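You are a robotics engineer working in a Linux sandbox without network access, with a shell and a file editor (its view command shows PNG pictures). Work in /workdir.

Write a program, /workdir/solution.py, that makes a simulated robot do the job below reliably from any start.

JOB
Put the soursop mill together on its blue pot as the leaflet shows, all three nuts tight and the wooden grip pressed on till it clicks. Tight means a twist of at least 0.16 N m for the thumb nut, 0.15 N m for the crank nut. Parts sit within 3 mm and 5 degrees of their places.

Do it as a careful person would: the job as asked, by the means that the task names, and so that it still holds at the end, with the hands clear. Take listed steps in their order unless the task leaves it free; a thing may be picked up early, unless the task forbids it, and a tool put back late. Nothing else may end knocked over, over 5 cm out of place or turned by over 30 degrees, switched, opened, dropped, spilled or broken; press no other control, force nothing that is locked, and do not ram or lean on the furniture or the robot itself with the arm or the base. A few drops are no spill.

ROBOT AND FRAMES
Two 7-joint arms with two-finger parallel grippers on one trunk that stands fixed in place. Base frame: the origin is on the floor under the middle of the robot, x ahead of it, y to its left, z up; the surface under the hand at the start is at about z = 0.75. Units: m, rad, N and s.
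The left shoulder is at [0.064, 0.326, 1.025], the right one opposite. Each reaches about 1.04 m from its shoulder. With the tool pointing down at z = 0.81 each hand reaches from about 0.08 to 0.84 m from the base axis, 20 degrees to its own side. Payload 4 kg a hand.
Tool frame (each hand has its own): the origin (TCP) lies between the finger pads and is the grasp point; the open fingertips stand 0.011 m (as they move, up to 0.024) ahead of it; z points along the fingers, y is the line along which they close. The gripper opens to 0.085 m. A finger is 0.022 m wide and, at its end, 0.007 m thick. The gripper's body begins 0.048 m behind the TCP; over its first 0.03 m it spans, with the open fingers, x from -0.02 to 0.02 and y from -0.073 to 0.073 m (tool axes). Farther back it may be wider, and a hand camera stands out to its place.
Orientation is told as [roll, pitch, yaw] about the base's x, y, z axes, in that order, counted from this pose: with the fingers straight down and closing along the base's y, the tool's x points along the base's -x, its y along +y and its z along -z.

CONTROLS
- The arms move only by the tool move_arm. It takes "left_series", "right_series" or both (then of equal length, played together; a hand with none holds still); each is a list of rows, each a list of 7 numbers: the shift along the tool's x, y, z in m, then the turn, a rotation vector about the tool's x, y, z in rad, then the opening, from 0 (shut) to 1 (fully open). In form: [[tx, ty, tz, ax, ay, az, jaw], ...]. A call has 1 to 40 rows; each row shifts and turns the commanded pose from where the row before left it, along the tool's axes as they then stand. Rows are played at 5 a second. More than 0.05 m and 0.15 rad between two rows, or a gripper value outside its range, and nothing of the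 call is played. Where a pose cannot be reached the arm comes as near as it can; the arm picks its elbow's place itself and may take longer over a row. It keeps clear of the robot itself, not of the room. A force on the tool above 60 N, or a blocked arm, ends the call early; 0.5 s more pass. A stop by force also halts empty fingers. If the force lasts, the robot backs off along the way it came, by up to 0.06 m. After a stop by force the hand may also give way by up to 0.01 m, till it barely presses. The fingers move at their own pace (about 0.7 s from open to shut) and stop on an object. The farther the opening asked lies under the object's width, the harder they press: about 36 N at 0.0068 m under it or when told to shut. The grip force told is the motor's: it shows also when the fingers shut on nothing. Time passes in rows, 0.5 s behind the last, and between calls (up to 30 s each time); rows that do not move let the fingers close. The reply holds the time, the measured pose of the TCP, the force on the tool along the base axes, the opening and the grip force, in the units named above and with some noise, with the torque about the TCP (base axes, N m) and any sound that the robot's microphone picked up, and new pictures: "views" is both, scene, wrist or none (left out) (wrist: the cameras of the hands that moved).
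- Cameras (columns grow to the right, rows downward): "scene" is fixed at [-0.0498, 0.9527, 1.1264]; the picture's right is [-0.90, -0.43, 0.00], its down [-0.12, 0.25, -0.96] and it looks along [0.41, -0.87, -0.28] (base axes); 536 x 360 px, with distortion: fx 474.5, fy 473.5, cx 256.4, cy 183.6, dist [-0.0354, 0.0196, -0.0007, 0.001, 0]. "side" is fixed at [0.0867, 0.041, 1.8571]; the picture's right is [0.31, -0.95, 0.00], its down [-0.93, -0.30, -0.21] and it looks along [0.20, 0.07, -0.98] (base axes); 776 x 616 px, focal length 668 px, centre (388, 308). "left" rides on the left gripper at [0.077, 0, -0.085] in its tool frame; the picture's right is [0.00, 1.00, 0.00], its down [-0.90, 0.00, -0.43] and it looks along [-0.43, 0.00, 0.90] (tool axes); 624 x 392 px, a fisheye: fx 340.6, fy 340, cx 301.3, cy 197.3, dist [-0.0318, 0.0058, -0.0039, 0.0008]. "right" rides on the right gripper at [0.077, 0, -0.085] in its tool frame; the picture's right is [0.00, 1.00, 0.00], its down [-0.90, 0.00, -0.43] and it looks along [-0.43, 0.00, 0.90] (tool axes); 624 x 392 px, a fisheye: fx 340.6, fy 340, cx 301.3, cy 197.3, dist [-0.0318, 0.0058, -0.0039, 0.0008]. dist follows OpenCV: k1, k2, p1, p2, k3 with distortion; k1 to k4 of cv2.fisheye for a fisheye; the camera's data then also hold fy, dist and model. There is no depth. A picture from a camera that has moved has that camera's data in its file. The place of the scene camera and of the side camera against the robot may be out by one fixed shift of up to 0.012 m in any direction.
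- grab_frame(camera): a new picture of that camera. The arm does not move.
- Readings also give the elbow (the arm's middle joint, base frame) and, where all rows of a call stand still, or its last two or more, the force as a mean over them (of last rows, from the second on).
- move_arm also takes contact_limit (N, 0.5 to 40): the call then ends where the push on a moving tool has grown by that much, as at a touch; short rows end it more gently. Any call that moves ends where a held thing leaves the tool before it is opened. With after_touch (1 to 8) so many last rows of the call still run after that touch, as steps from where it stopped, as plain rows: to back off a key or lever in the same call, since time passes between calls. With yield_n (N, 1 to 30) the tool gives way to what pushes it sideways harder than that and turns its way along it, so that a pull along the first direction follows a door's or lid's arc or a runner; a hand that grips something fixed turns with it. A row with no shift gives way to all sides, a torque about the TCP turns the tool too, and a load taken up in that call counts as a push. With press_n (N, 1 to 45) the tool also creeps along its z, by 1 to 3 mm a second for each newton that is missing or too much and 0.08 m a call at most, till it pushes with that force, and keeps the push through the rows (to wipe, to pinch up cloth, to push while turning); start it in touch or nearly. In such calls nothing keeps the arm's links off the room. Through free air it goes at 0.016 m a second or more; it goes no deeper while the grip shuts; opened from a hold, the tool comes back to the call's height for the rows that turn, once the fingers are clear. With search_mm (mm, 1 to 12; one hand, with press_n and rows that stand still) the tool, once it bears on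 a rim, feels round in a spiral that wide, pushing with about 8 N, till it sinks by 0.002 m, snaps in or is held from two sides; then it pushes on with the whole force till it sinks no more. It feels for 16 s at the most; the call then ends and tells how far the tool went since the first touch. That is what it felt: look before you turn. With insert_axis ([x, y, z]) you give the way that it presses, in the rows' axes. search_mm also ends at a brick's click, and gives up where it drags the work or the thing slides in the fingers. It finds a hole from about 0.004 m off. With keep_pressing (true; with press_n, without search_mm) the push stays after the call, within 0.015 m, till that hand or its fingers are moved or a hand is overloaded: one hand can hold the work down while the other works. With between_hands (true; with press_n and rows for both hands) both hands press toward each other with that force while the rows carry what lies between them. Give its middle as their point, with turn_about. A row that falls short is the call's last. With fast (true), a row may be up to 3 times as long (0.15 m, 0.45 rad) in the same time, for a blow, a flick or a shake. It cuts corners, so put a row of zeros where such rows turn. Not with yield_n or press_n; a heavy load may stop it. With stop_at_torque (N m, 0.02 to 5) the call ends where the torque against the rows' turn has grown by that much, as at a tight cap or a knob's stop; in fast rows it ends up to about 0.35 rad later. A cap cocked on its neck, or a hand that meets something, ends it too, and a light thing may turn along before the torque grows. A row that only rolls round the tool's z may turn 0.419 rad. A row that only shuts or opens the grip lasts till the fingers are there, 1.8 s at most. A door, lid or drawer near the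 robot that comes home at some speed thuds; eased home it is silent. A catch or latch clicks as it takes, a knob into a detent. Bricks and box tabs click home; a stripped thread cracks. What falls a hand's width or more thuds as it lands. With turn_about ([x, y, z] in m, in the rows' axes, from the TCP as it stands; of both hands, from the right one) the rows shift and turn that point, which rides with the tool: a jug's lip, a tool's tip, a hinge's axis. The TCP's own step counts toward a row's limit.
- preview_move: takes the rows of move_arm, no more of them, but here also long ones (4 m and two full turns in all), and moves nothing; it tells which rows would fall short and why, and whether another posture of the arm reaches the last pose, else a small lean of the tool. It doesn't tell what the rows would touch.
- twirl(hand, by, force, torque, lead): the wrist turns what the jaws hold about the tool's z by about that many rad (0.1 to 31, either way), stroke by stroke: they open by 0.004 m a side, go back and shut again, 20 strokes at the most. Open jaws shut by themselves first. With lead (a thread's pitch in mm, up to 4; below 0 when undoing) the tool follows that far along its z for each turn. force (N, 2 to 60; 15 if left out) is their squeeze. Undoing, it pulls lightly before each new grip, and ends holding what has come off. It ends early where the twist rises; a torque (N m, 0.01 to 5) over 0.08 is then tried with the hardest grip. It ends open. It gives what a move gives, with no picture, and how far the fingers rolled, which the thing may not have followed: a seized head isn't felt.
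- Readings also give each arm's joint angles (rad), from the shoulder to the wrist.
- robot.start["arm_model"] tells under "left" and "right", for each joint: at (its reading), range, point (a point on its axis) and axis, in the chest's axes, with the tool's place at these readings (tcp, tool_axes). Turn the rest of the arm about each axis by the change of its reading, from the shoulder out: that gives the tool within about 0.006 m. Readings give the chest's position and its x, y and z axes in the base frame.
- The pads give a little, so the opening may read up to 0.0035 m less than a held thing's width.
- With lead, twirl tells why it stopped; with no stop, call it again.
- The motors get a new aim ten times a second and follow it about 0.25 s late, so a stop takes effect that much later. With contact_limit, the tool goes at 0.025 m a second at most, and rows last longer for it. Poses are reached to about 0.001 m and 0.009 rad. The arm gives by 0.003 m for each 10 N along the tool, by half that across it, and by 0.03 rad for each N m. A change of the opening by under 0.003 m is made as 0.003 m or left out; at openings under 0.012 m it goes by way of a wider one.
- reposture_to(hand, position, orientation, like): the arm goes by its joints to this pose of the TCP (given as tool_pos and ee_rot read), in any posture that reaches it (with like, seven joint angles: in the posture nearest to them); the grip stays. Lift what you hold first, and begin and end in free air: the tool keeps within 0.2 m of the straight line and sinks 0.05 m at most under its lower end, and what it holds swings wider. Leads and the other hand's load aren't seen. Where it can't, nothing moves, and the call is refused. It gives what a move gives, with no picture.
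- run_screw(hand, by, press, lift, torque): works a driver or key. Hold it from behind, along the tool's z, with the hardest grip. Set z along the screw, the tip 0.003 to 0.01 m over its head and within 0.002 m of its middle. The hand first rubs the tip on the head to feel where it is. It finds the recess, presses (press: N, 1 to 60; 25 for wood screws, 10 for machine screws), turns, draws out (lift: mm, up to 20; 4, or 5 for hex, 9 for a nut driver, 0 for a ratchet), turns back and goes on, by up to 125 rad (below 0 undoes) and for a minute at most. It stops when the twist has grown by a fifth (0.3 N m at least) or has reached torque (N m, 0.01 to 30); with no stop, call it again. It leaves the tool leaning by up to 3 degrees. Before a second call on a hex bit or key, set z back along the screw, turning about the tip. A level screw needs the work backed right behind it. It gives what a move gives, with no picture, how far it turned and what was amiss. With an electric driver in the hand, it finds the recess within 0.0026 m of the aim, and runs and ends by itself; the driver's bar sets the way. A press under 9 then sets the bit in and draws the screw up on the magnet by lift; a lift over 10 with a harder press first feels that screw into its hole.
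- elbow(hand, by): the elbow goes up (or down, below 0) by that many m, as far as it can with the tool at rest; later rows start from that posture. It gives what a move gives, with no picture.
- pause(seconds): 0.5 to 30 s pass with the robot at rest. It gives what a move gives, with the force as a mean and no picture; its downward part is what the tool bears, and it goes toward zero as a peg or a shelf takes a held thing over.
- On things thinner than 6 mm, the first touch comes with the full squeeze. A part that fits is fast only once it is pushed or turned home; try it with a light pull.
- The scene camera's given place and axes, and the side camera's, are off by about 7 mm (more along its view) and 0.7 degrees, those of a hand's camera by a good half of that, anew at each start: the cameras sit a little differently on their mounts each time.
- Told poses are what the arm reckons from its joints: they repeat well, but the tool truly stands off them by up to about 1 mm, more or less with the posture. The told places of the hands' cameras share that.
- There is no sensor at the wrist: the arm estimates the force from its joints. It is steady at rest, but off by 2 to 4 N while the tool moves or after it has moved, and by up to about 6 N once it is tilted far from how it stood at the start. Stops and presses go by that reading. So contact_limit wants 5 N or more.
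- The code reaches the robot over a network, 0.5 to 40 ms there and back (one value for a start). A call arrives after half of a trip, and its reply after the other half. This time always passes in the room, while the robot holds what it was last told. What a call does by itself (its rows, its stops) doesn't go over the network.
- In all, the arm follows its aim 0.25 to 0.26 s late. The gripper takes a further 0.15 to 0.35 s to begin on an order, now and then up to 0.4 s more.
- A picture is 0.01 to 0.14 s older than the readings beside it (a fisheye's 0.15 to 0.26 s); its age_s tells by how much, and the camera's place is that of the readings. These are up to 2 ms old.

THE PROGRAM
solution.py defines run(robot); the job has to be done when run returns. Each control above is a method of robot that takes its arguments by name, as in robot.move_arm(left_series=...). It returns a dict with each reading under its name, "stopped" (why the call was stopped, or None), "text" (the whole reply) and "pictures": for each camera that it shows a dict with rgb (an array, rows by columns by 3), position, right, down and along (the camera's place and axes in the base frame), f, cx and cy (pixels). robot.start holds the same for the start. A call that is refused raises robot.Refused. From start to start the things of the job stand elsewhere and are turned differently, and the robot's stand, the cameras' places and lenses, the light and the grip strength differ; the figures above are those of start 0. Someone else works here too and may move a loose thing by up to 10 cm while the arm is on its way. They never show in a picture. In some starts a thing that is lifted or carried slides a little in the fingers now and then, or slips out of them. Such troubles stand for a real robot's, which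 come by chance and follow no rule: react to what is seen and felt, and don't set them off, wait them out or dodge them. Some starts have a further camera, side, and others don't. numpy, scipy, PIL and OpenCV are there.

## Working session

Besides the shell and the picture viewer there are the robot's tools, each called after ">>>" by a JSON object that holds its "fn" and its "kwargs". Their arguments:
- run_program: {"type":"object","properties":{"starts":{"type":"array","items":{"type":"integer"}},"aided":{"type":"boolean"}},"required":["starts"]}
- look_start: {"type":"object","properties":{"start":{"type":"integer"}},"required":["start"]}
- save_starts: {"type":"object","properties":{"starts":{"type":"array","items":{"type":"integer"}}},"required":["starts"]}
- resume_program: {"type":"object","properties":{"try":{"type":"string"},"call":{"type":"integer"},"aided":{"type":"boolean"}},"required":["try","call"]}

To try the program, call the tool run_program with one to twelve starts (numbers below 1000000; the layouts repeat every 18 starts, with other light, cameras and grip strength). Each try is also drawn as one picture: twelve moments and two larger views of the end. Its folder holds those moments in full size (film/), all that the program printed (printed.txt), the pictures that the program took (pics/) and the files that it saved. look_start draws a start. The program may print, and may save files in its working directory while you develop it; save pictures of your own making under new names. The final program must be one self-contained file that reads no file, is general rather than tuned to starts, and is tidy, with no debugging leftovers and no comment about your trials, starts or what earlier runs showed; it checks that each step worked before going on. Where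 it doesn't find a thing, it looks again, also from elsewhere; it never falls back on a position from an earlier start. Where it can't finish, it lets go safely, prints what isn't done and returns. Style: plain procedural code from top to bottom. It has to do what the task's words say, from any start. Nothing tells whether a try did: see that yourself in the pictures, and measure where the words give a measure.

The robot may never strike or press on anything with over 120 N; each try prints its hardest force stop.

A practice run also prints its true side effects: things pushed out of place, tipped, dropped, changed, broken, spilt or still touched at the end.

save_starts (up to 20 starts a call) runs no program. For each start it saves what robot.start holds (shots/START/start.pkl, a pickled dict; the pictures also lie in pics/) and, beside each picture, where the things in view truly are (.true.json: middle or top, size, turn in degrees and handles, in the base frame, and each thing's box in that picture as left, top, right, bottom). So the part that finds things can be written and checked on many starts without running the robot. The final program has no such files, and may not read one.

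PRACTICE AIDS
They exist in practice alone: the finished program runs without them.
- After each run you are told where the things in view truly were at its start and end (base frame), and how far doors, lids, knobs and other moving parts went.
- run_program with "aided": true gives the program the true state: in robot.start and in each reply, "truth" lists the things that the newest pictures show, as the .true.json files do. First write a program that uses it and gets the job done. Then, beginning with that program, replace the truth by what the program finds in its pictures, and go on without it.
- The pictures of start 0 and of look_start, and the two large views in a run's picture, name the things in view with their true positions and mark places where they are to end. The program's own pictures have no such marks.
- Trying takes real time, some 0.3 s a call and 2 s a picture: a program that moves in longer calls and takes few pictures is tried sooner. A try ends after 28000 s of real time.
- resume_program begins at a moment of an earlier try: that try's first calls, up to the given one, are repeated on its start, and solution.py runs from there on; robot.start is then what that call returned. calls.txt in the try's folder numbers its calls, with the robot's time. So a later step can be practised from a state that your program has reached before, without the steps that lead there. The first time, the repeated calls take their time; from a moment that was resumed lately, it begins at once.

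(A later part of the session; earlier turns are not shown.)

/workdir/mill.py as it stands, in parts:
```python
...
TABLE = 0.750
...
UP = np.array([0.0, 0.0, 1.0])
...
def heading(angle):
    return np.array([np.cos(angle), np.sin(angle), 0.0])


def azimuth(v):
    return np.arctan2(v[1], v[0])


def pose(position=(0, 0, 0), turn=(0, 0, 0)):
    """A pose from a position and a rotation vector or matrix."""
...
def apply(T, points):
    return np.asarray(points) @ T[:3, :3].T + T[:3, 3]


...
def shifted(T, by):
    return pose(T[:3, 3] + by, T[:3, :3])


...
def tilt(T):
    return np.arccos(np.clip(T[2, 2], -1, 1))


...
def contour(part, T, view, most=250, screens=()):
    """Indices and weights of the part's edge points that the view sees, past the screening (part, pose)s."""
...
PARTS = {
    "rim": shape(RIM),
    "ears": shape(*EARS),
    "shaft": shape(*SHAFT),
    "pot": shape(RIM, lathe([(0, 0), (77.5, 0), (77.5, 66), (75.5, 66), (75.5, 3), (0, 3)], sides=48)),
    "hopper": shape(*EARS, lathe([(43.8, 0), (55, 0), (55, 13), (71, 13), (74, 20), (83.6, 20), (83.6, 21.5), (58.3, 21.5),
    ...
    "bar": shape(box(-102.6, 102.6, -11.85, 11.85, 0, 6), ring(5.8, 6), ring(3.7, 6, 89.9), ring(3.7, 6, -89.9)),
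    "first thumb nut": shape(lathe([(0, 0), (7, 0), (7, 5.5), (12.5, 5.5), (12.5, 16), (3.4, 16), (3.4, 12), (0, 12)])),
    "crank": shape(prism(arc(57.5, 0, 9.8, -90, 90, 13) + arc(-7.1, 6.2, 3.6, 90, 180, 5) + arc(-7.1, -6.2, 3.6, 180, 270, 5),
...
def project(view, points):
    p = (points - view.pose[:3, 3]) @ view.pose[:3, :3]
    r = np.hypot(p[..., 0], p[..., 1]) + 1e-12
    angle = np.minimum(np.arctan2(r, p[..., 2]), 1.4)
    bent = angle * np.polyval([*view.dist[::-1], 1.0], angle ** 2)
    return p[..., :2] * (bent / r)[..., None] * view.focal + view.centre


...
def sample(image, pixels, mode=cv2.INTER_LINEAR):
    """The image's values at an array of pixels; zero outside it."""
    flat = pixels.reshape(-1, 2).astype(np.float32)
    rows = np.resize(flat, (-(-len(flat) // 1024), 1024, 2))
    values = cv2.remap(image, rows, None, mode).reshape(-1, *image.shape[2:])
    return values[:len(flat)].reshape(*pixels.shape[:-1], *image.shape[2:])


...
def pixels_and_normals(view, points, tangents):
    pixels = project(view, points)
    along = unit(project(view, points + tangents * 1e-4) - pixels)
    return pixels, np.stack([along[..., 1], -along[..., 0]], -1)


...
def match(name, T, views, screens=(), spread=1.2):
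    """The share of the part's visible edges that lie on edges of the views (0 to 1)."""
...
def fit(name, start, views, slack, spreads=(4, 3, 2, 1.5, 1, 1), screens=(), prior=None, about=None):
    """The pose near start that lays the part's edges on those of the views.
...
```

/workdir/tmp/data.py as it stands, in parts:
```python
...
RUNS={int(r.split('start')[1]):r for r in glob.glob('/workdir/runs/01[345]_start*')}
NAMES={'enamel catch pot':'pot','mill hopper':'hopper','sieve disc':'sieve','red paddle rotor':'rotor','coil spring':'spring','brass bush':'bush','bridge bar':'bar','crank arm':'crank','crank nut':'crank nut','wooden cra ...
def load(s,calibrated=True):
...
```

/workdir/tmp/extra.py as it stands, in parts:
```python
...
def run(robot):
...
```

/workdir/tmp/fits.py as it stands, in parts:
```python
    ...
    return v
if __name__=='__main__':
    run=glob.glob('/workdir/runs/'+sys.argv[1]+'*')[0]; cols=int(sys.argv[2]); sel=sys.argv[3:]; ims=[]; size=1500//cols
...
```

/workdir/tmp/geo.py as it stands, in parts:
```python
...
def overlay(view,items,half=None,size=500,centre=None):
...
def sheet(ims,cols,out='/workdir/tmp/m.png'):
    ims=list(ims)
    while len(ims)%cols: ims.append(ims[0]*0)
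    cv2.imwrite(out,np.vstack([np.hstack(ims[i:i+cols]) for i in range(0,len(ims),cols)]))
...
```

View /workdir/tmp/m.png

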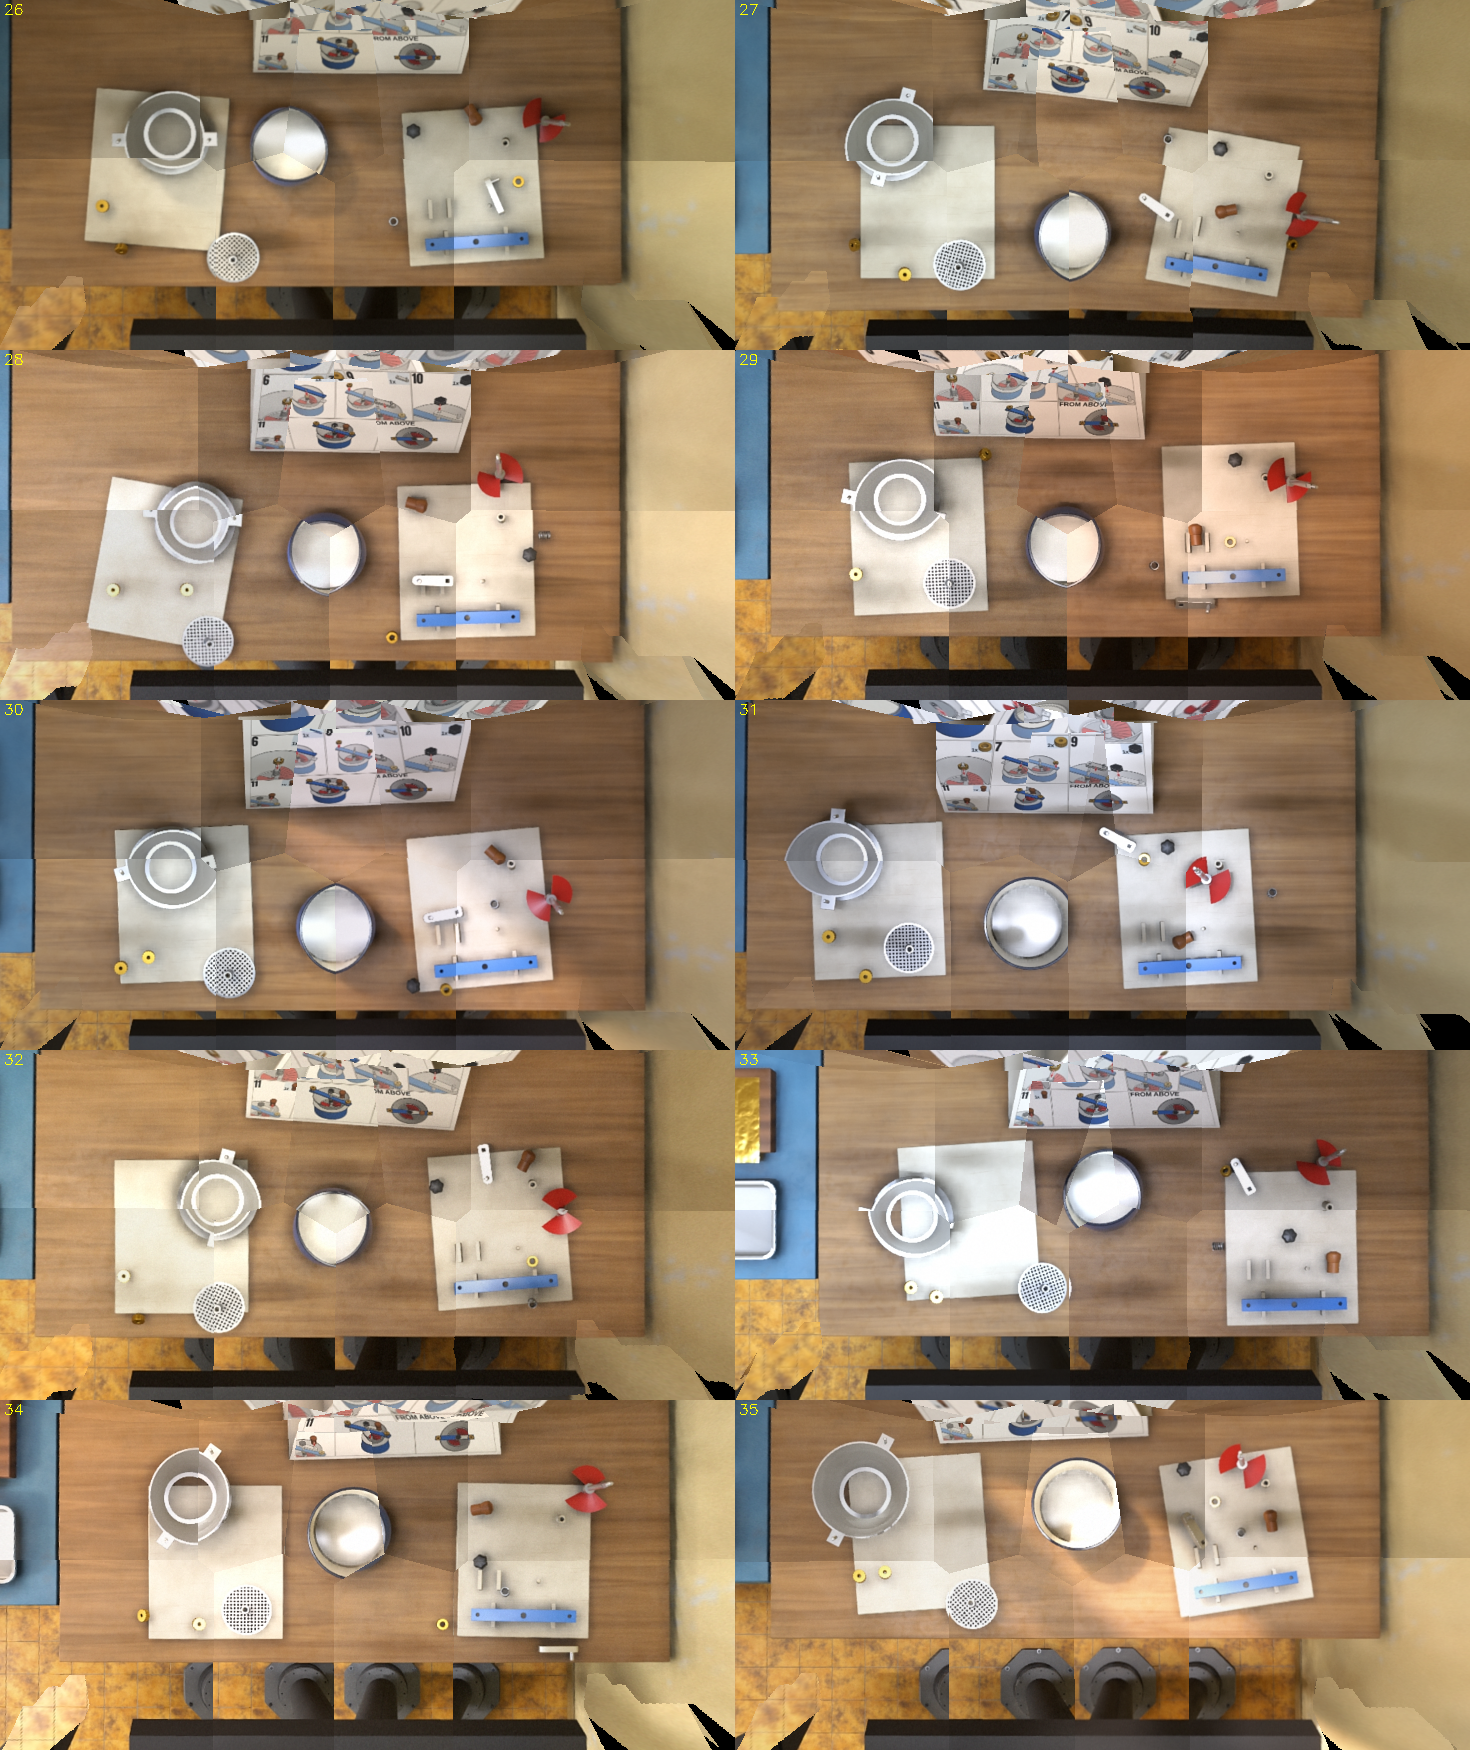

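```bash
cd /workdir && cat > tmp/s1.py <<'E'
from data import *
import time
def orientations(part,step,spins,most_tilt=180,highest=1.0):
    found=[]
    for t in np.radians(np.arange(0,most_tilt+1,step)):
        n=max(1,int(round(2*np.pi*np.sin(t)/np.radians(step))))
        for a in np.arange(n)*2*np.pi/n:
            for s in np.radians(spins):
                T=pose(turn=heading(a)*t)@pose(turn=UP*s)
                T=shifted(T,-apply(T,part.middle)); low=apply(T,part.cloud)[:,2].min()
                if -low<highest: found.append(shifted(T,-UP*low))
    return found
TURNS={'rotor':(15,range(0,180,15),45),'spring':(15,[0],90),'bush':(15,[0],90),'thumb nut':(15,[0]),'crank':(18,range(0,360,12),180,0.024),'crank nut':(18,[0,30]),'grip':(15,[0]),'sieve':(10,[0],20),'hopper':(10,range(0,180,6),0),'bar':(10,range(0,180,5),0)}
PARTS['thumb nut']=PARTS['first thumb nut']
for n,a in TURNS.items(): PARTS[n].turns=orientations(PARTS[n],*a)
def edge_field(image,usable,blur):
    gx,gy=(cv2.Sobel(image,cv2.CV_32F,*d,scale=1/8) for d in((1,0),(0,1)))
    power=(gx**2+gy**2).sum(2); floor=(0.05*(image.mean(2)+40))**2
    f=np.dstack([(gx**2-gy**2).sum(2),2*(gx*gy).sum(2)])*(usable/(power+floor))[...,None]
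    f=cv2.GaussianBlur(f,(0,0),blur)
    return f/(np.linalg.norm(f,axis=2,keepdims=True)+0.5/blur+0.1)
def scan(name,views,point,reach,keep=12,screens=()):
    part=PARTS[name]; step=max(0.0015,part.radius/12)
    side=np.arange(-reach,reach+1e-4,step)
    shifts=np.stack(np.meshgrid(side,side,np.arange(0,0.02,max(step,0.004))),-1).reshape(-1,3)
    base=np.array([*point[:2],TABLE]); mid=base+UP*part.middle[2]
    px_per_m=[v.focal[0]/np.linalg.norm(mid-v.pose[:3,3]) for v in views]
    fields=[edge_field(v.smooth,v.usable,max(0.8,0.8*step*k)) for v,k in zip(views,px_per_m)]
    moves=[project(v,mid+shifts)-project(v,mid) for v in views]
    found=[]
    for R in part.turns:
        T=shifted(R,base); score=0
        for v,f,m in zip(views,fields,moves):
            i,w=contour(part,T,v,48)
            px,n=pixels_and_normals(v,apply(T,part.points[i]),part.tangents[i]@T[:3,:3].T)
            want=np.c_[n[:,0]**2-n[:,1]**2,2*n[:,0]*n[:,1]]*(w/(w.sum()+0.1))[:,None]
            score=score+sample(f,px+m[:,None]).reshape(len(m),-1)@want.ravel()
        found.append((score.max()/len(views),shifted(T,shifts[score.argmax()])))
    found.sort(key=lambda x:-x[0]); out=[]
    s0=max(1.5,1.2*step*max(px_per_m))
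    for k,(c,T) in enumerate(found[:keep]):
        T=fit(name,T,views,[0.01,0.01,0.01,0.3,0.3,0.3],np.geomspace(s0,1,7),screens)
        out.append((match(name,T,views,screens),k,c,T))
    return sorted(out,key=lambda x:-x[0])
def desc(T): return f'tilt {np.degrees(tilt(T)):.0f}@{np.degrees(azimuth(T[:3,2])):.0f} yaw {np.degrees(azimuth(T[:3,0])):.0f}'
def pairs(d,name):
    for t in d.truth:
        if NAMES.get(t['name'])==name:
            c=np.array(t['centre']); V=[v for v in d.close if v.of==name and np.linalg.norm(project(v,c)-v.centre)<25]
            yield t,c,V
if __name__=='__main__':
    print({n:len(PARTS[n].turns) for n in TURNS})
    name=sys.argv[1]; ims=[]
    for s in sorted(RUNS):
        d=load(s)
        for t,c,V in pairs(d,name):
            if not V: print(s,'no views'); continue
            t0=time.time(); o=scan(name,V,c+[0.003,-0.002,0],0.008); m,k,cs,T=o[0]
            alt=next((a for a in o if (abs if name in('spring','bush') else float)(a[3][:3,2]@T[:3,2])<0.95),None)
            print(s,len(V),f'm {m:.2f} k {k} c {cs:.2f}',desc(T),'true',t['tilt'],t['yaw'],'d',((apply(T,PARTS[name].middle)-c)*1000).round(1),'low %.1f'%(apply(T,PARTS[name].points)[:,2].min()*1000),'alt',alt and f'{alt[0]:.2f} {desc(alt[3])}',f'{time.time()-t0:.1f}s')
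            for v in V[:2]:
                im=overlay(v,[(PARTS[name],T)],size=166); cv2.putText(im,str(s),(3,14),0,0.5,(0,255,255),1); ims.append(im)
    sheet(ims,10)
E
cd tmp && OMP_NUM_THREADS=1 OPENBLAS_NUM_THREADS=1 python3 s1.py "thumb nut"
```

```text
{'rotor': 432, 'spring': 104, 'bush': 104, 'thumb nut': 184, 'crank': 1474, 'crank nut': 256, 'grip': 184, 'sieve': 19, 'hopper': 30, 'bar': 36}
18 2 m 0.54 k 0 c 0.50 tilt 2@130 yaw -4 true 0 -164.0 d [ 0.1  0.4 -1.2] low 756.6 alt 0.38 tilt 34@-65 yaw 5 1.0s
18 2 m 0.25 k 4 c 0.10 tilt 66@84 yaw -6 true 0 67.0 d [-6.4 -2.9 -4.7] low 748.9 alt 0.23 tilt 114@-96 yaw -14 1.0s
19 2 m 0.55 k 5 c 0.47 tilt 2@129 yaw -3 true 0 -156.0 d [-0.4  0.3 -1.2] low 756.6 alt 0.26 tilt 36@84 yaw -0 1.0s
19 2 m 0.45 k 0 c 0.42 tilt 47@179 yaw -5 true 46 153.0 d [ 0.5  0.4 -0.6] low 749.6 alt 0.28 tilt 50@-8 yaw 2 1.0s
20 2 m 0.57 k 4 c 0.47 tilt 2@145 yaw -1 true 0 30.0 d [-0.5  0.1 -1. ] low 756.8 alt 0.33 tilt 33@86 yaw -1 1.1s
20 2 m 0.56 k 7 c 0.44 tilt 1@82 yaw -1 true 0 -119.0 d [-0.6 -0.6 -1.1] low 756.9 alt 0.39 tilt 28@-50 yaw 7 0.9s
21 2 m 0.56 k 5 c 0.47 tilt 2@-154 yaw -1 true 0 4.0 d [ 0.6  1.1 -0.5] low 757.2 alt 0.35 tilt 32@76 yaw -7 0.9s
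21 2 m 0.54 k 7 c 0.44 tilt 2@-152 yaw -2 true 0 59.0 d [-0.1  0.5 -1.3] low 756.5 alt 0.38 tilt 32@148 yaw 7 0.9s
22 2 m 0.59 k 9 c 0.35 tilt 48@95 yaw -5 true 49 -18.0 d [-0.3 -0.4 -0.6] low 749.5 alt 0.43 tilt 132@-85 yaw 4 1.0s
22 2 m 0.59 k 5 c 0.46 tilt 3@60 yaw -3 true 0 168.0 d [-0.3  0.3 -1.1] low 756.5 alt None 1.1s
23 2 m 0.61 k 8 c 0.44 tilt 2@144 yaw -2 true 0 2.0 d [-0.7  0.9 -1.8] low 756.0 alt None 1.1s
23 2 m 0.64 k 2 c 0.48 tilt 2@143 yaw 5 true 0 -111.0 d [ 0.6  0.8 -1.8] low 756.0 alt None 1.1s
24 2 m 0.19 k 4 c 0.11 tilt 68@93 yaw 4 true 0 -167.0 d [-1.3 -7.2 -2.6] low 750.9 alt 0.19 tilt 111@-87 yaw 10 1.1s
24 2 m 0.52 k 0 c 0.53 tilt 2@143 yaw -1 true 0 71.0 d [-0.4 -0.3 -1.7] low 756.1 alt None 1.1s
25 2 m 0.47 k 6 c 0.45 tilt 2@116 yaw -4 true 0 -80.0 d [-0.5  0.3 -0.9] low 756.9 alt 0.30 tilt 22@87 yaw 1 1.1s
25 2 m 0.50 k 4 c 0.46 tilt 2@71 yaw -1 true 0 -13.0 d [-0.6 -0.3 -1.1] low 756.7 alt None 1.2s
26 2 m 0.41 k 0 c 0.39 tilt 48@177 yaw 3 true 47 96.0 d [ 0.  -0.8 -1.5] low 749.5 alt 0.28 tilt 131@-3 yaw 169 1.2s
26 2 m 0.49 k 3 c 0.48 tilt 1@145 yaw 1 true 0 21.0 d [-0.3  0.  -1.7] low 756.2 alt None 1.4s
27 2 m 0.58 k 1 c 0.50 tilt 2@169 yaw 6 true 0 62.0 d [ 1.   0.3 -1.5] low 756.2 alt 0.34 tilt 34@80 yaw -4 1.1s
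27 2 m 0.57 k 4 c 0.37 tilt 42@94 yaw 3 true 44 31.0 d [ 0.1 -0.1 -1.6] low 748.8 alt 0.37 tilt 19@79 yaw 1 1.1s
28 2 m 0.54 k 7 c 0.45 tilt 2@112 yaw 1 true 0 -21.0 d [ 0.2 -0.3 -0.8] low 756.9 alt None 0.9s
28 2 m 0.57 k 3 c 0.49 tilt 2@138 yaw -0 true 0 -168.0 d [-0.7 -0.5 -0.8] low 757.0 alt None 0.9s
29 2 m 0.63 k 0 c 0.51 tilt 2@168 yaw 2 true 0 169.0 d [ 0.7 -0.4 -1.3] low 756.5 alt 0.32 tilt 40@-53 yaw 12 1.0s
29 2 m 0.50 k 1 c 0.39 tilt 43@-48 yaw 13 true 45 -111.0 d [ 0.1 -0.1 -0.2] low 750.2 alt 0.34 tilt 21@-45 yaw 5 1.0s
30 2 m 0.59 k 8 c 0.43 tilt 2@124 yaw 6 true 0 16.0 d [-0.4 -0.3 -1.2] low 756.6 alt 0.28 tilt 33@98 yaw 3 1.2s
30 2 m 0.57 k 2 c 0.49 tilt 2@134 yaw 4 true 0 -145.0 d [-0.2 -0.5 -0.9] low 756.8 alt 0.34 tilt 32@-84 yaw 2 0.9s
31 2 m 0.52 k 7 c 0.43 tilt 1@-76 yaw -1 true 0 77.0 d [-0.2  0.3 -1.2] low 756.7 alt None 1.4s
31 2 m 0.50 k 0 c 0.50 tilt 3@45 yaw 2 true 0 -162.0 d [ 0.4  0.5 -1.2] low 756.4 alt 0.28 tilt 31@91 yaw -5 1.0s
32 2 m 0.58 k 2 c 0.49 tilt 2@180 yaw 2 true 0 -63.0 d [-1.  -1.1  0. ] low 757.8 alt 0.29 tilt 34@77 yaw 2 0.9s
32 2 m 0.54 k 2 c 0.33 tilt 49@-180 yaw -9 true 48 -116.0 d [-0.8 -0.4  0.3] low 750.2 alt 0.34 tilt 119@-2 yaw 168 1.1s
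33 2 m 0.64 k 0 c 0.52 tilt 2@156 yaw -3 true 0 -144.0 d [-0.2 -0.1 -1.9] low 755.9 alt 0.38 tilt 35@68 yaw -4 1.4s
33 2 m 0.61 k 10 c 0.44 tilt 3@151 yaw 1 true 0 79.0 d [ 0.2 -0.4 -1.5] low 756.2 alt None 1.3s
34 2 m 0.61 k 4 c 0.39 tilt 44@92 yaw -6 true 45 33.0 d [ 0.1 -0.2 -0.6] low 749.8 alt 0.42 tilt 134@-86 yaw 1 1.1s
34 2 m 0.58 k 9 c 0.43 tilt 3@46 yaw -1 true 0 57.0 d [ 0.4  0.2 -0.7] low 756.9 alt None 1.2s
35 2 m 0.56 k 11 c 0.42 tilt 1@178 yaw 1 true 0 45.0 d [ 0.5 -0.2 -1.3] low 756.6 alt None 1.0s
35 2 m 0.52 k 4 c 0.46 tilt 1@-164 yaw 3 true 0 69.0 d [ 0.3  0.4 -1.3] low 756.6 alt 0.34 tilt 28@-67 yaw -5 1.0s
```

View /workdir/tmp/m.png

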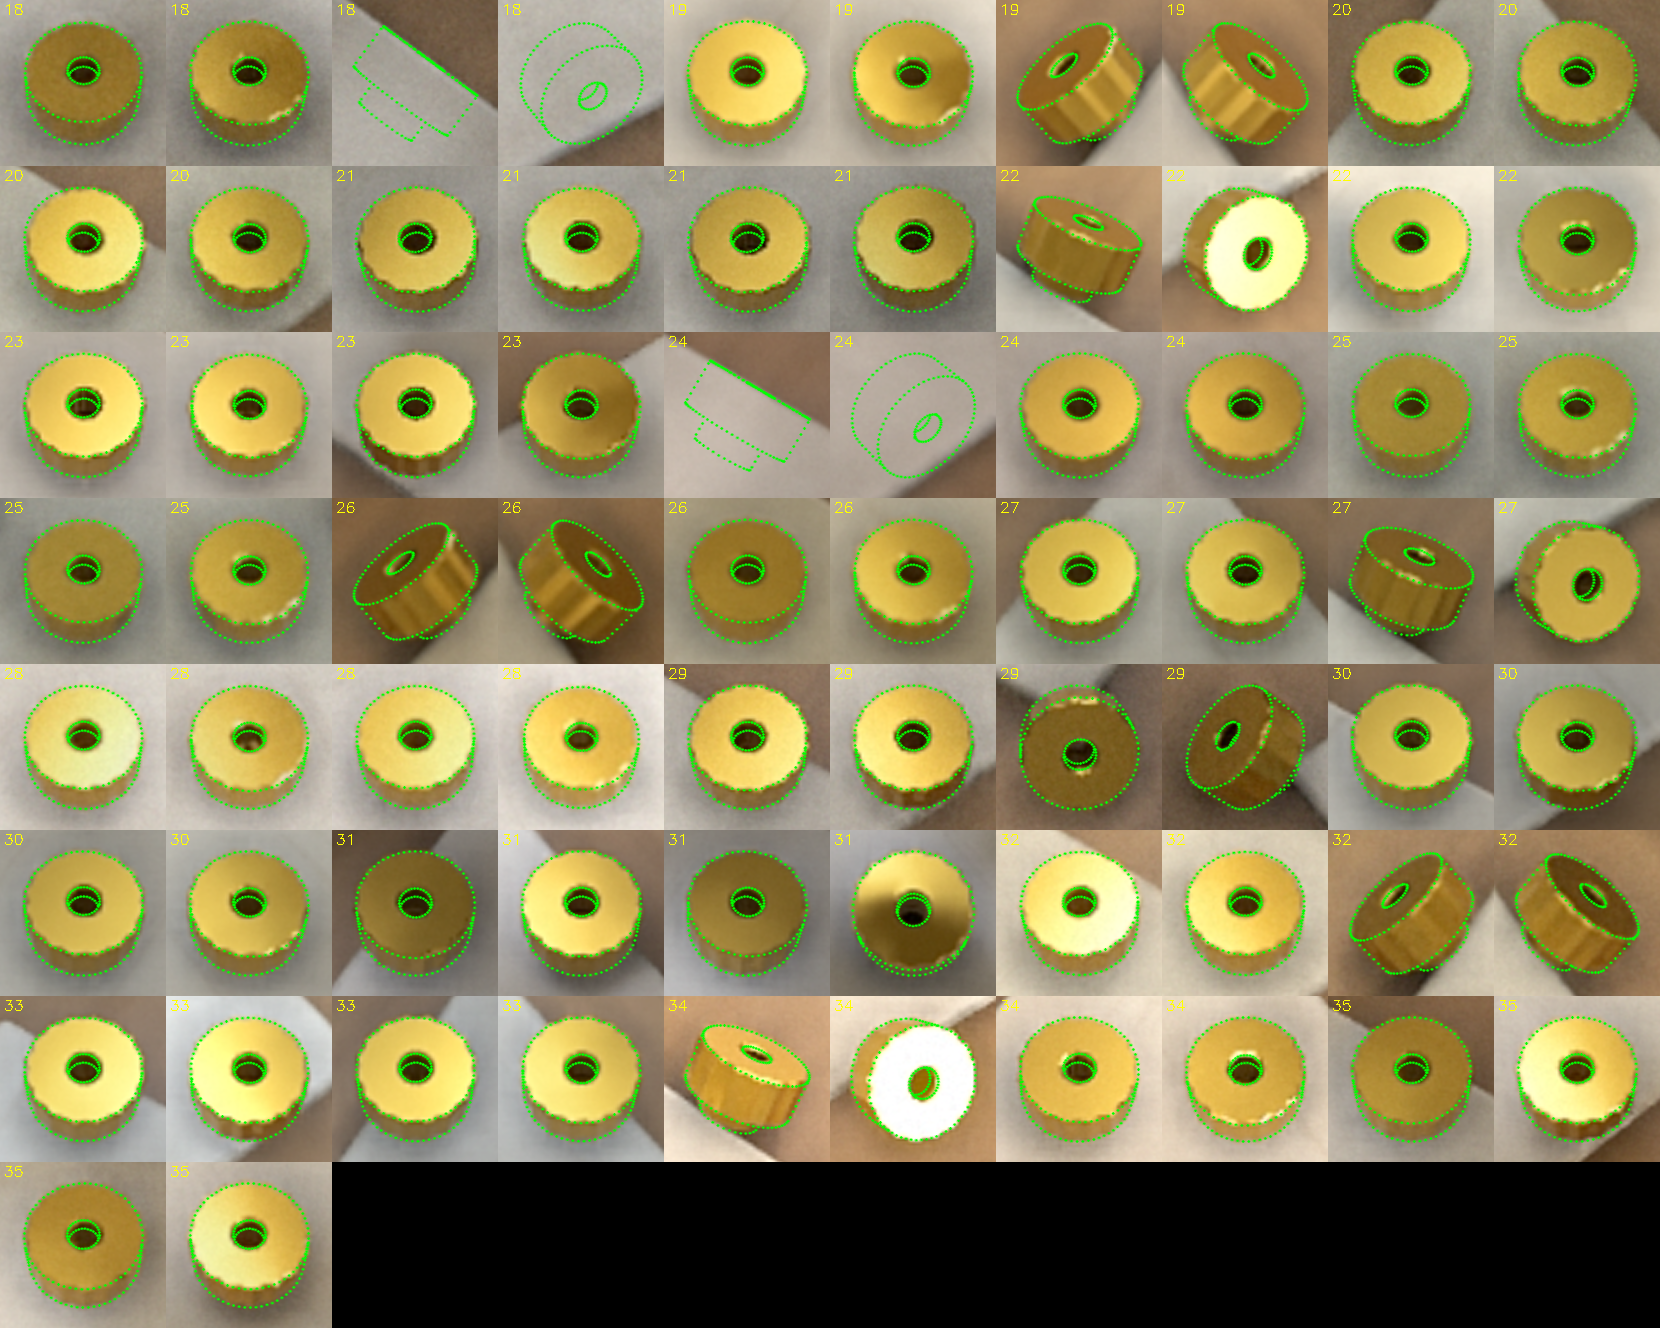

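```bash
cd /workdir/tmp && export OMP_NUM_THREADS=1 OPENBLAS_NUM_THREADS=1; python3 - <<'E' &
import subprocess,cv2,numpy as np
ims=[]
for n in ('spring','bush','crank nut','grip'):
    print(n,flush=True); subprocess.run(['python3','s1.py',n]); ims.append(cv2.imread('m.png'))
cv2.imwrite('m.png',cv2.resize(np.vstack(ims),None,fx=0.72,fy=0.72,interpolation=cv2.INTER_AREA))
E
wait
```

```text
spring
{'rotor': 432, 'spring': 104, 'bush': 104, 'thumb nut': 184, 'crank': 1474, 'crank nut': 256, 'grip': 184, 'sieve': 19, 'hopper': 30, 'bar': 36}
18 2 m 0.43 k 0 c 0.39 tilt 2@1 yaw 0 true 0 8.0 d [-0.5  0.7 -0.6] low 757.4 alt 0.42 tilt 31@-55 yaw 8 0.9s
19 2 m 0.50 k 0 c 0.47 tilt 1@45 yaw -0 true 0 45.0 d [-0.8  0.5 -1.2] low 756.8 alt 0.40 tilt 31@56 yaw -8 0.8s
20 2 m 0.49 k 0 c 0.42 tilt 1@-18 yaw -3 true 0 125.0 d [ 0.2  0.1 -0.4] low 757.6 alt 0.48 tilt 31@-55 yaw 7 0.8s
21 2 m 0.55 k 0 c 0.51 tilt 1@23 yaw -2 true 0 66.0 d [-0.5  0.2 -0.3] low 757.8 alt 0.47 tilt 30@-60 yaw 0 0.8s
22 2 m 0.40 k 2 c 0.35 tilt 5@15 yaw -4 true 0 -89.0 d [-0.8 -0.3  0.1] low 757.6 alt 0.38 tilt 30@-58 yaw 12 0.8s
23 2 m 0.44 k 0 c 0.42 tilt 1@13 yaw 4 true 0 -53.0 d [-1.   0.2 -1.4] low 756.7 alt 0.38 tilt 29@-58 yaw 6 0.8s
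24 2 m 0.48 k 1 c 0.31 tilt 86@-175 yaw -74 true 90 91.0 d [-5.8 -0.3 -1. ] low 748.0 alt 0.25 tilt 67@85 yaw -3 0.6s
25 1 m 0.57 k 0 c 0.56 tilt 5@-49 yaw 1 true 0 -4.0 d [-0.5  0.6 10.2] low 767.8 alt 0.37 tilt 30@92 yaw -1 0.3s
26 2 m 0.42 k 0 c 0.45 tilt 0@-93 yaw -2 true 0 -178.0 d [ 0.1  0.9 -0.5] low 749.7 alt 0.39 tilt 29@58 yaw -3 0.6s
27 2 m 0.41 k 0 c 0.38 tilt 0@22 yaw 1 true 0 140.0 d [-0.8 -1.1 -0.4] low 757.9 alt 0.40 tilt 29@53 yaw -10 0.7s
28 2 m 0.40 k 3 c 0.32 tilt 73@85 yaw -0 true 90 -178.0 d [0.7 1.6 0.1] low 747.0 alt 0.32 tilt 75@-84 yaw 6 0.8s
29 2 m 0.52 k 5 c 0.35 tilt 29@-55 yaw 4 true 0 46.0 d [-1.9  3.7  1.2] low 748.8 alt 0.51 tilt 1@1 yaw -2 0.7s
30 2 m 0.46 k 0 c 0.44 tilt 1@47 yaw 1 true 0 135.0 d [-0.1  0.1 -0.1] low 758.0 alt 0.43 tilt 32@-57 yaw 3 0.7s
31 2 m 0.56 k 0 c 0.45 tilt 1@62 yaw -0 true 0 50.0 d [-0.5  0.7 -1.3] low 748.8 alt 0.51 tilt 26@-44 yaw 2 0.7s
32 2 m 0.56 k 0 c 0.45 tilt 1@24 yaw 1 true 0 -169.0 d [ 0.7  0.3 -0.5] low 757.6 alt 0.48 tilt 30@-56 yaw 3 0.6s
33 2 m 0.42 k 0 c 0.31 tilt 104@94 yaw 3 true 90 -180.0 d [-0.  -2.1 -1.2] low 746.1 alt 0.38 tilt 76@180 yaw -27 0.6s
34 2 m 0.41 k 6 c 0.32 tilt 30@-59 yaw 4 true 0 -62.0 d [-4.4  4.7 -3.9] low 751.6 alt 0.38 tilt 11@-69 yaw 6 0.7s
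35 2 m 0.45 k 9 c 0.31 tilt 30@-59 yaw -0 true 0 4.0 d [-3.4  5.  -1.9] low 753.6 alt 0.44 tilt 1@12 yaw 1 0.6s
bush
{'rotor': 432, 'spring': 104, 'bush': 104, 'thumb nut': 184, 'crank': 1474, 'crank nut': 256, 'grip': 184, 'sieve': 19, 'hopper': 30, 'bar': 36}
18 2 m 0.57 k 3 c 0.49 tilt 2@24 yaw -5 true 0 -13.0 d [-0.6  0.8 -1.2] low 756.9 alt 0.47 tilt 22@-57 yaw 1 0.7s
19 2 m 0.51 k 0 c 0.43 tilt 48@-174 yaw -6 true 44 104.0 d [-0.3  0.3 -0.8] low 748.9 alt 0.29 tilt 70@175 yaw 16 0.8s
20 2 m 0.58 k 8 c 0.44 tilt 1@65 yaw -3 true 0 -63.0 d [ 0.3 -0.  -1. ] low 757.2 alt 0.42 tilt 28@75 yaw 1 0.8s
21 2 m 0.64 k 0 c 0.55 tilt 2@11 yaw 1 true 0 -49.0 d [-0.3  0.8 -0.8] low 749.2 alt 0.51 tilt 27@-59 yaw 5 0.8s
22 1 m 0.77 k 11 c 0.46 tilt 11@-96 yaw 5 true 31 -16.0 d [-0.9 -0.6 -3.6] low 749.8 alt 0.65 tilt 30@-89 yaw -3 0.5s
23 2 m 0.59 k 1 c 0.51 tilt 2@21 yaw 1 true 0 -79.0 d [-1.1  0.2 -2.5] low 755.6 alt 0.46 tilt 24@-51 yaw -0 1.0s
24 2 m 0.67 k 5 c 0.46 tilt 2@23 yaw -1 true 0 4.0 d [-0.2  0.1 -1.4] low 748.7 alt 0.51 tilt 24@-54 yaw 1 1.0s
25 no views
26 2 m 0.57 k 9 c 0.46 tilt 1@26 yaw -1 true 0 -109.0 d [ 0.2  0.9 -1.3] low 756.9 alt 0.44 tilt 22@-55 yaw -1 0.8s
27 2 m 0.52 k 7 c 0.39 tilt 27@-98 yaw -2 true 25 180.0 d [-1.9 -0.7 -2.7] low 747.3 alt 0.51 tilt 13@-55 yaw -1 0.7s
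28 2 m 0.57 k 5 c 0.44 tilt 2@14 yaw 0 true 0 5.0 d [ 0.1  0.5 -1.9] low 748.1 alt 0.50 tilt 31@52 yaw 0 0.8s
29 2 m 0.54 k 1 c 0.50 tilt 4@35 yaw -3 true 0 -137.0 d [-0.2  1.  -1. ] low 756.8 alt 0.44 tilt 22@-56 yaw 5 0.8s
30 2 m 0.57 k 3 c 0.46 tilt 2@21 yaw 1 true 0 -67.0 d [ 0.2  0.3 -0.5] low 757.6 alt 0.44 tilt 26@-57 yaw 6 0.8s
31 2 m 0.56 k 9 c 0.44 tilt 1@14 yaw 1 true 0 -175.0 d [-0.6  1.  -1. ] low 757.3 alt 0.40 tilt 29@-53 yaw 6 0.9s
32 2 m 0.59 k 5 c 0.48 tilt 1@55 yaw 2 true 0 -79.0 d [-0.1  0.3 -2. ] low 756.3 alt 0.45 tilt 22@-57 yaw -0 0.8s
33 2 m 0.63 k 3 c 0.45 tilt 33@26 yaw -8 true 35 142.0 d [-0.1  0.3 -0.9] low 749.2 alt 0.51 tilt 23@69 yaw -5 0.8s
34 2 m 0.60 k 6 c 0.43 tilt 2@25 yaw -1 true 0 -118.0 d [-0.   0.  -0.7] low 749.3 alt 0.46 tilt 20@-53 yaw 7 1.1s
35 2 m 0.57 k 3 c 0.49 tilt 1@42 yaw 1 true 0 -169.0 d [ 0.1  0.4 -1.9] low 756.4 alt 0.45 tilt 26@-56 yaw 3 1.0s
crank nut
{'rotor': 432, 'spring': 104, 'bush': 104, 'thumb nut': 184, 'crank': 1474, 'crank nut': 256, 'grip': 184, 'sieve': 19, 'hopper': 30, 'bar': 36}
18 2 m 0.47 k 1 c 0.33 tilt 42@78 yaw 16 true 42 -164.0 d [-0.4  1.1 -0.5] low 749.1 alt 0.36 tilt 36@117 yaw 28 1.3s
19 2 m 0.52 k 1 c 0.32 tilt 63@119 yaw 23 true 63 154.0 d [-0.4  1.1 -0.9] low 749.0 alt 0.32 tilt 30@91 yaw 5 1.2s
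20 2 m 0.64 k 0 c 0.47 tilt 0@170 yaw -1 true 0 -121.0 d [0.7 0.  1. ] low 759.1 alt 0.55 tilt 19@100 yaw 2 1.2s
21 2 m 0.51 k 10 c 0.31 tilt 42@-156 yaw 13 true 42 -96.0 d [-0.7  0.2 -0.2] low 749.5 alt 0.31 tilt 23@-96 yaw 28 1.2s
22 2 m 0.54 k 0 c 0.44 tilt 0@117 yaw 39 true 0 39.0 d [0.2 0.  0.5] low 758.5 alt 0.45 tilt 23@-64 yaw 35 1.1s
23 2 m 0.49 k 9 c 0.35 tilt 42@94 yaw 4 true 42 -177.0 d [-0.4  0.1 -1.3] low 749.0 alt 0.38 tilt 22@82 yaw 2 1.1s
24 2 m 0.54 k 7 c 0.38 tilt 0@-4 yaw 37 true 0 -83.0 d [-0.6  0.3 -0.1] low 749.9 alt 0.40 tilt 20@-64 yaw 35 1.4s
25 2 m 0.49 k 2 c 0.38 tilt 1@-81 yaw -10 true 0 -11.0 d [-1.1  0.8 -0. ] low 758.0 alt 0.45 tilt 19@84 yaw -7 1.5s
26 2 m 0.55 k 0 c 0.50 tilt 1@-163 yaw 0 true 0 179.0 d [0.6 0.4 0.2] low 758.1 alt 0.48 tilt 21@14 yaw -2 2.2s
27 2 m 0.44 k 2 c 0.38 tilt 4@29 yaw 15 true 0 -41.0 d [ 0.3 -0.9  0.4] low 757.9 alt 0.42 tilt 36@-131 yaw 5 1.4s
28 2 m 0.16 k 0 c 0.15 tilt 117@93 yaw -29 true 0 -8.0 d [ 9.4 -6.1 16.1] low 769.0 alt 0.16 tilt 76@-91 yaw 4 1.2s
29 2 m 0.63 k 4 c 0.38 tilt 1@-172 yaw -13 true 0 107.0 d [0.6 1.2 0.8] low 758.7 alt 0.55 tilt 20@106 yaw -9 1.2s
30 2 m 0.46 k 4 c 0.36 tilt 42@79 yaw -2 true 42 56.0 d [0.4 1.1 0.1] low 749.9 alt 0.33 tilt 20@109 yaw 5 1.5s
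31 2 m 0.63 k 5 c 0.44 tilt 0@130 yaw 2 true 0 -178.0 d [-0.9  1.3  0.5] low 758.5 alt 0.51 tilt 20@21 yaw 1 1.6s
32 2 m 0.64 k 1 c 0.40 tilt 1@53 yaw -13 true 0 167.0 d [ 0.5  0.8 -0.4] low 757.5 alt 0.56 tilt 19@93 yaw -10 1.5s
33 2 m 0.61 k 2 c 0.44 tilt 1@-19 yaw 38 true 0 98.0 d [-0.1 -0.1  0.4] low 758.2 alt 0.55 tilt 21@-17 yaw 39 1.4s
34 2 m 0.55 k 6 c 0.37 tilt 1@63 yaw 11 true 0 -110.0 d [-0.3  0.2  0.7] low 758.7 alt 0.46 tilt 27@30 yaw 7 1.3s
35 2 m 0.60 k 0 c 0.44 tilt 0@-156 yaw 41 true 0 -19.0 d [ 0.5  0.  -0.3] low 757.7 alt 0.52 tilt 20@91 yaw 42 1.3s
grip
{'rotor': 432, 'spring': 104, 'bush': 104, 'thumb nut': 184, 'crank': 1474, 'crank nut': 256, 'grip': 184, 'sieve': 19, 'hopper': 30, 'bar': 36}
18 2 m 0.61 k 9 c 0.39 tilt 87@111 yaw 20 true 85 -150.0 d [-0.2  0.2 -0.6] low 757.5 alt 0.38 tilt 114@117 yaw 31 1.5s
19 2 m 0.53 k 3 c 0.38 tilt 85@-19 yaw 60 true 85 -119.0 d [-0.9  0.5 -1.5] low 756.9 alt 0.36 tilt 116@-34 yaw 83 1.0s
20 1 m 0.49 k 0 c 0.43 tilt 90@-118 yaw -28 true 85 146.0 d [1.7 0.6 2.2] low 751.9 alt 0.32 tilt 112@54 yaw -56 0.6s
21 2 m 0.54 k 8 c 0.33 tilt 85@-64 yaw 22 true 85 115.0 d [-0.1  1.2  0.3] low 758.6 alt 0.32 tilt 123@-68 yaw 29 1.1s
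22 2 m 0.33 k 2 c 0.33 tilt 85@-94 yaw -4 true 85 86.0 d [-0.2 -0.6 -0. ] low 758.4 alt 0.26 tilt 113@-101 yaw -18 0.9s
23 2 m 0.57 k 2 c 0.41 tilt 86@27 yaw -50 true 85 -73.0 d [-1.2 -0.2 -1. ] low 757.2 alt 0.35 tilt 111@-153 yaw -109 1.6s
24 2 m 0.65 k 8 c 0.40 tilt 86@-143 yaw -47 true 85 37.0 d [ 0.2  0.4 -1. ] low 757.2 alt 0.39 tilt 115@37 yaw -85 1.2s
25 2 m 0.50 k 4 c 0.43 tilt 87@113 yaw 23 true 85 -129.0 d [-0.3  0.8 -0.6] low 757.4 alt 0.31 tilt 108@-61 yaw 38 1.1s
26 2 m 0.49 k 2 c 0.39 tilt 86@-149 yaw -48 true 84 36.0 d [ 0.5  1.  -0.7] low 757.5 alt 0.31 tilt 109@-145 yaw -78 1.0s
27 2 m 0.42 k 0 c 0.50 tilt 86@101 yaw 10 true 85 -156.0 d [ 0.3 -0.7 -0.9] low 757.2 alt 0.32 tilt 117@115 yaw 32 1.0s
28 2 m 0.54 k 11 c 0.40 tilt 88@-108 yaw -16 true 85 77.0 d [-5.7  3.1 -0.7] low 757.2 alt 0.37 tilt 108@67 yaw -36 1.1s
29 2 m 0.53 k 2 c 0.40 tilt 85@5 yaw -58 true 85 -115.0 d [-0.1  0.5 -0.2] low 758.2 alt 0.42 tilt 113@14 yaw -132 1.2s
30 2 m 0.57 k 2 c 0.44 tilt 86@-132 yaw -38 true 85 128.0 d [ 0.6  0.6 -0.2] low 758.0 alt 0.39 tilt 106@-143 yaw -81 1.2s
31 2 m 0.61 k 7 c 0.41 tilt 86@115 yaw 24 true 85 -66.0 d [-1.1  0.8 -0.4] low 757.8 alt 0.35 tilt 118@121 yaw 45 1.3s
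32 2 m 0.58 k 11 c 0.34 tilt 86@-27 yaw 43 true 85 153.0 d [ 0.9  0.9 -1.2] low 757.1 alt 0.36 tilt 113@-22 yaw 114 1.0s
33 1 m 0.64 k 7 c 0.44 tilt 86@-0 yaw -38 true 85 -61.0 d [-1.  -0.2 -0.5] low 757.8 alt 0.54 tilt 126@-57 yaw 55 0.6s
34 2 m 0.54 k 5 c 0.41 tilt 81@-79 yaw 9 true 85 100.0 d [0.  0.3 0.2] low 757.6 alt 0.46 tilt 100@-85 yaw 5 1.1s
35 2 m 0.56 k 3 c 0.43 tilt 85@9 yaw -26 true 85 -171.0 d [-0.8  0.1 -2. ] low 756.4 alt 0.33 tilt 112@20 yaw -127 1.1s
```

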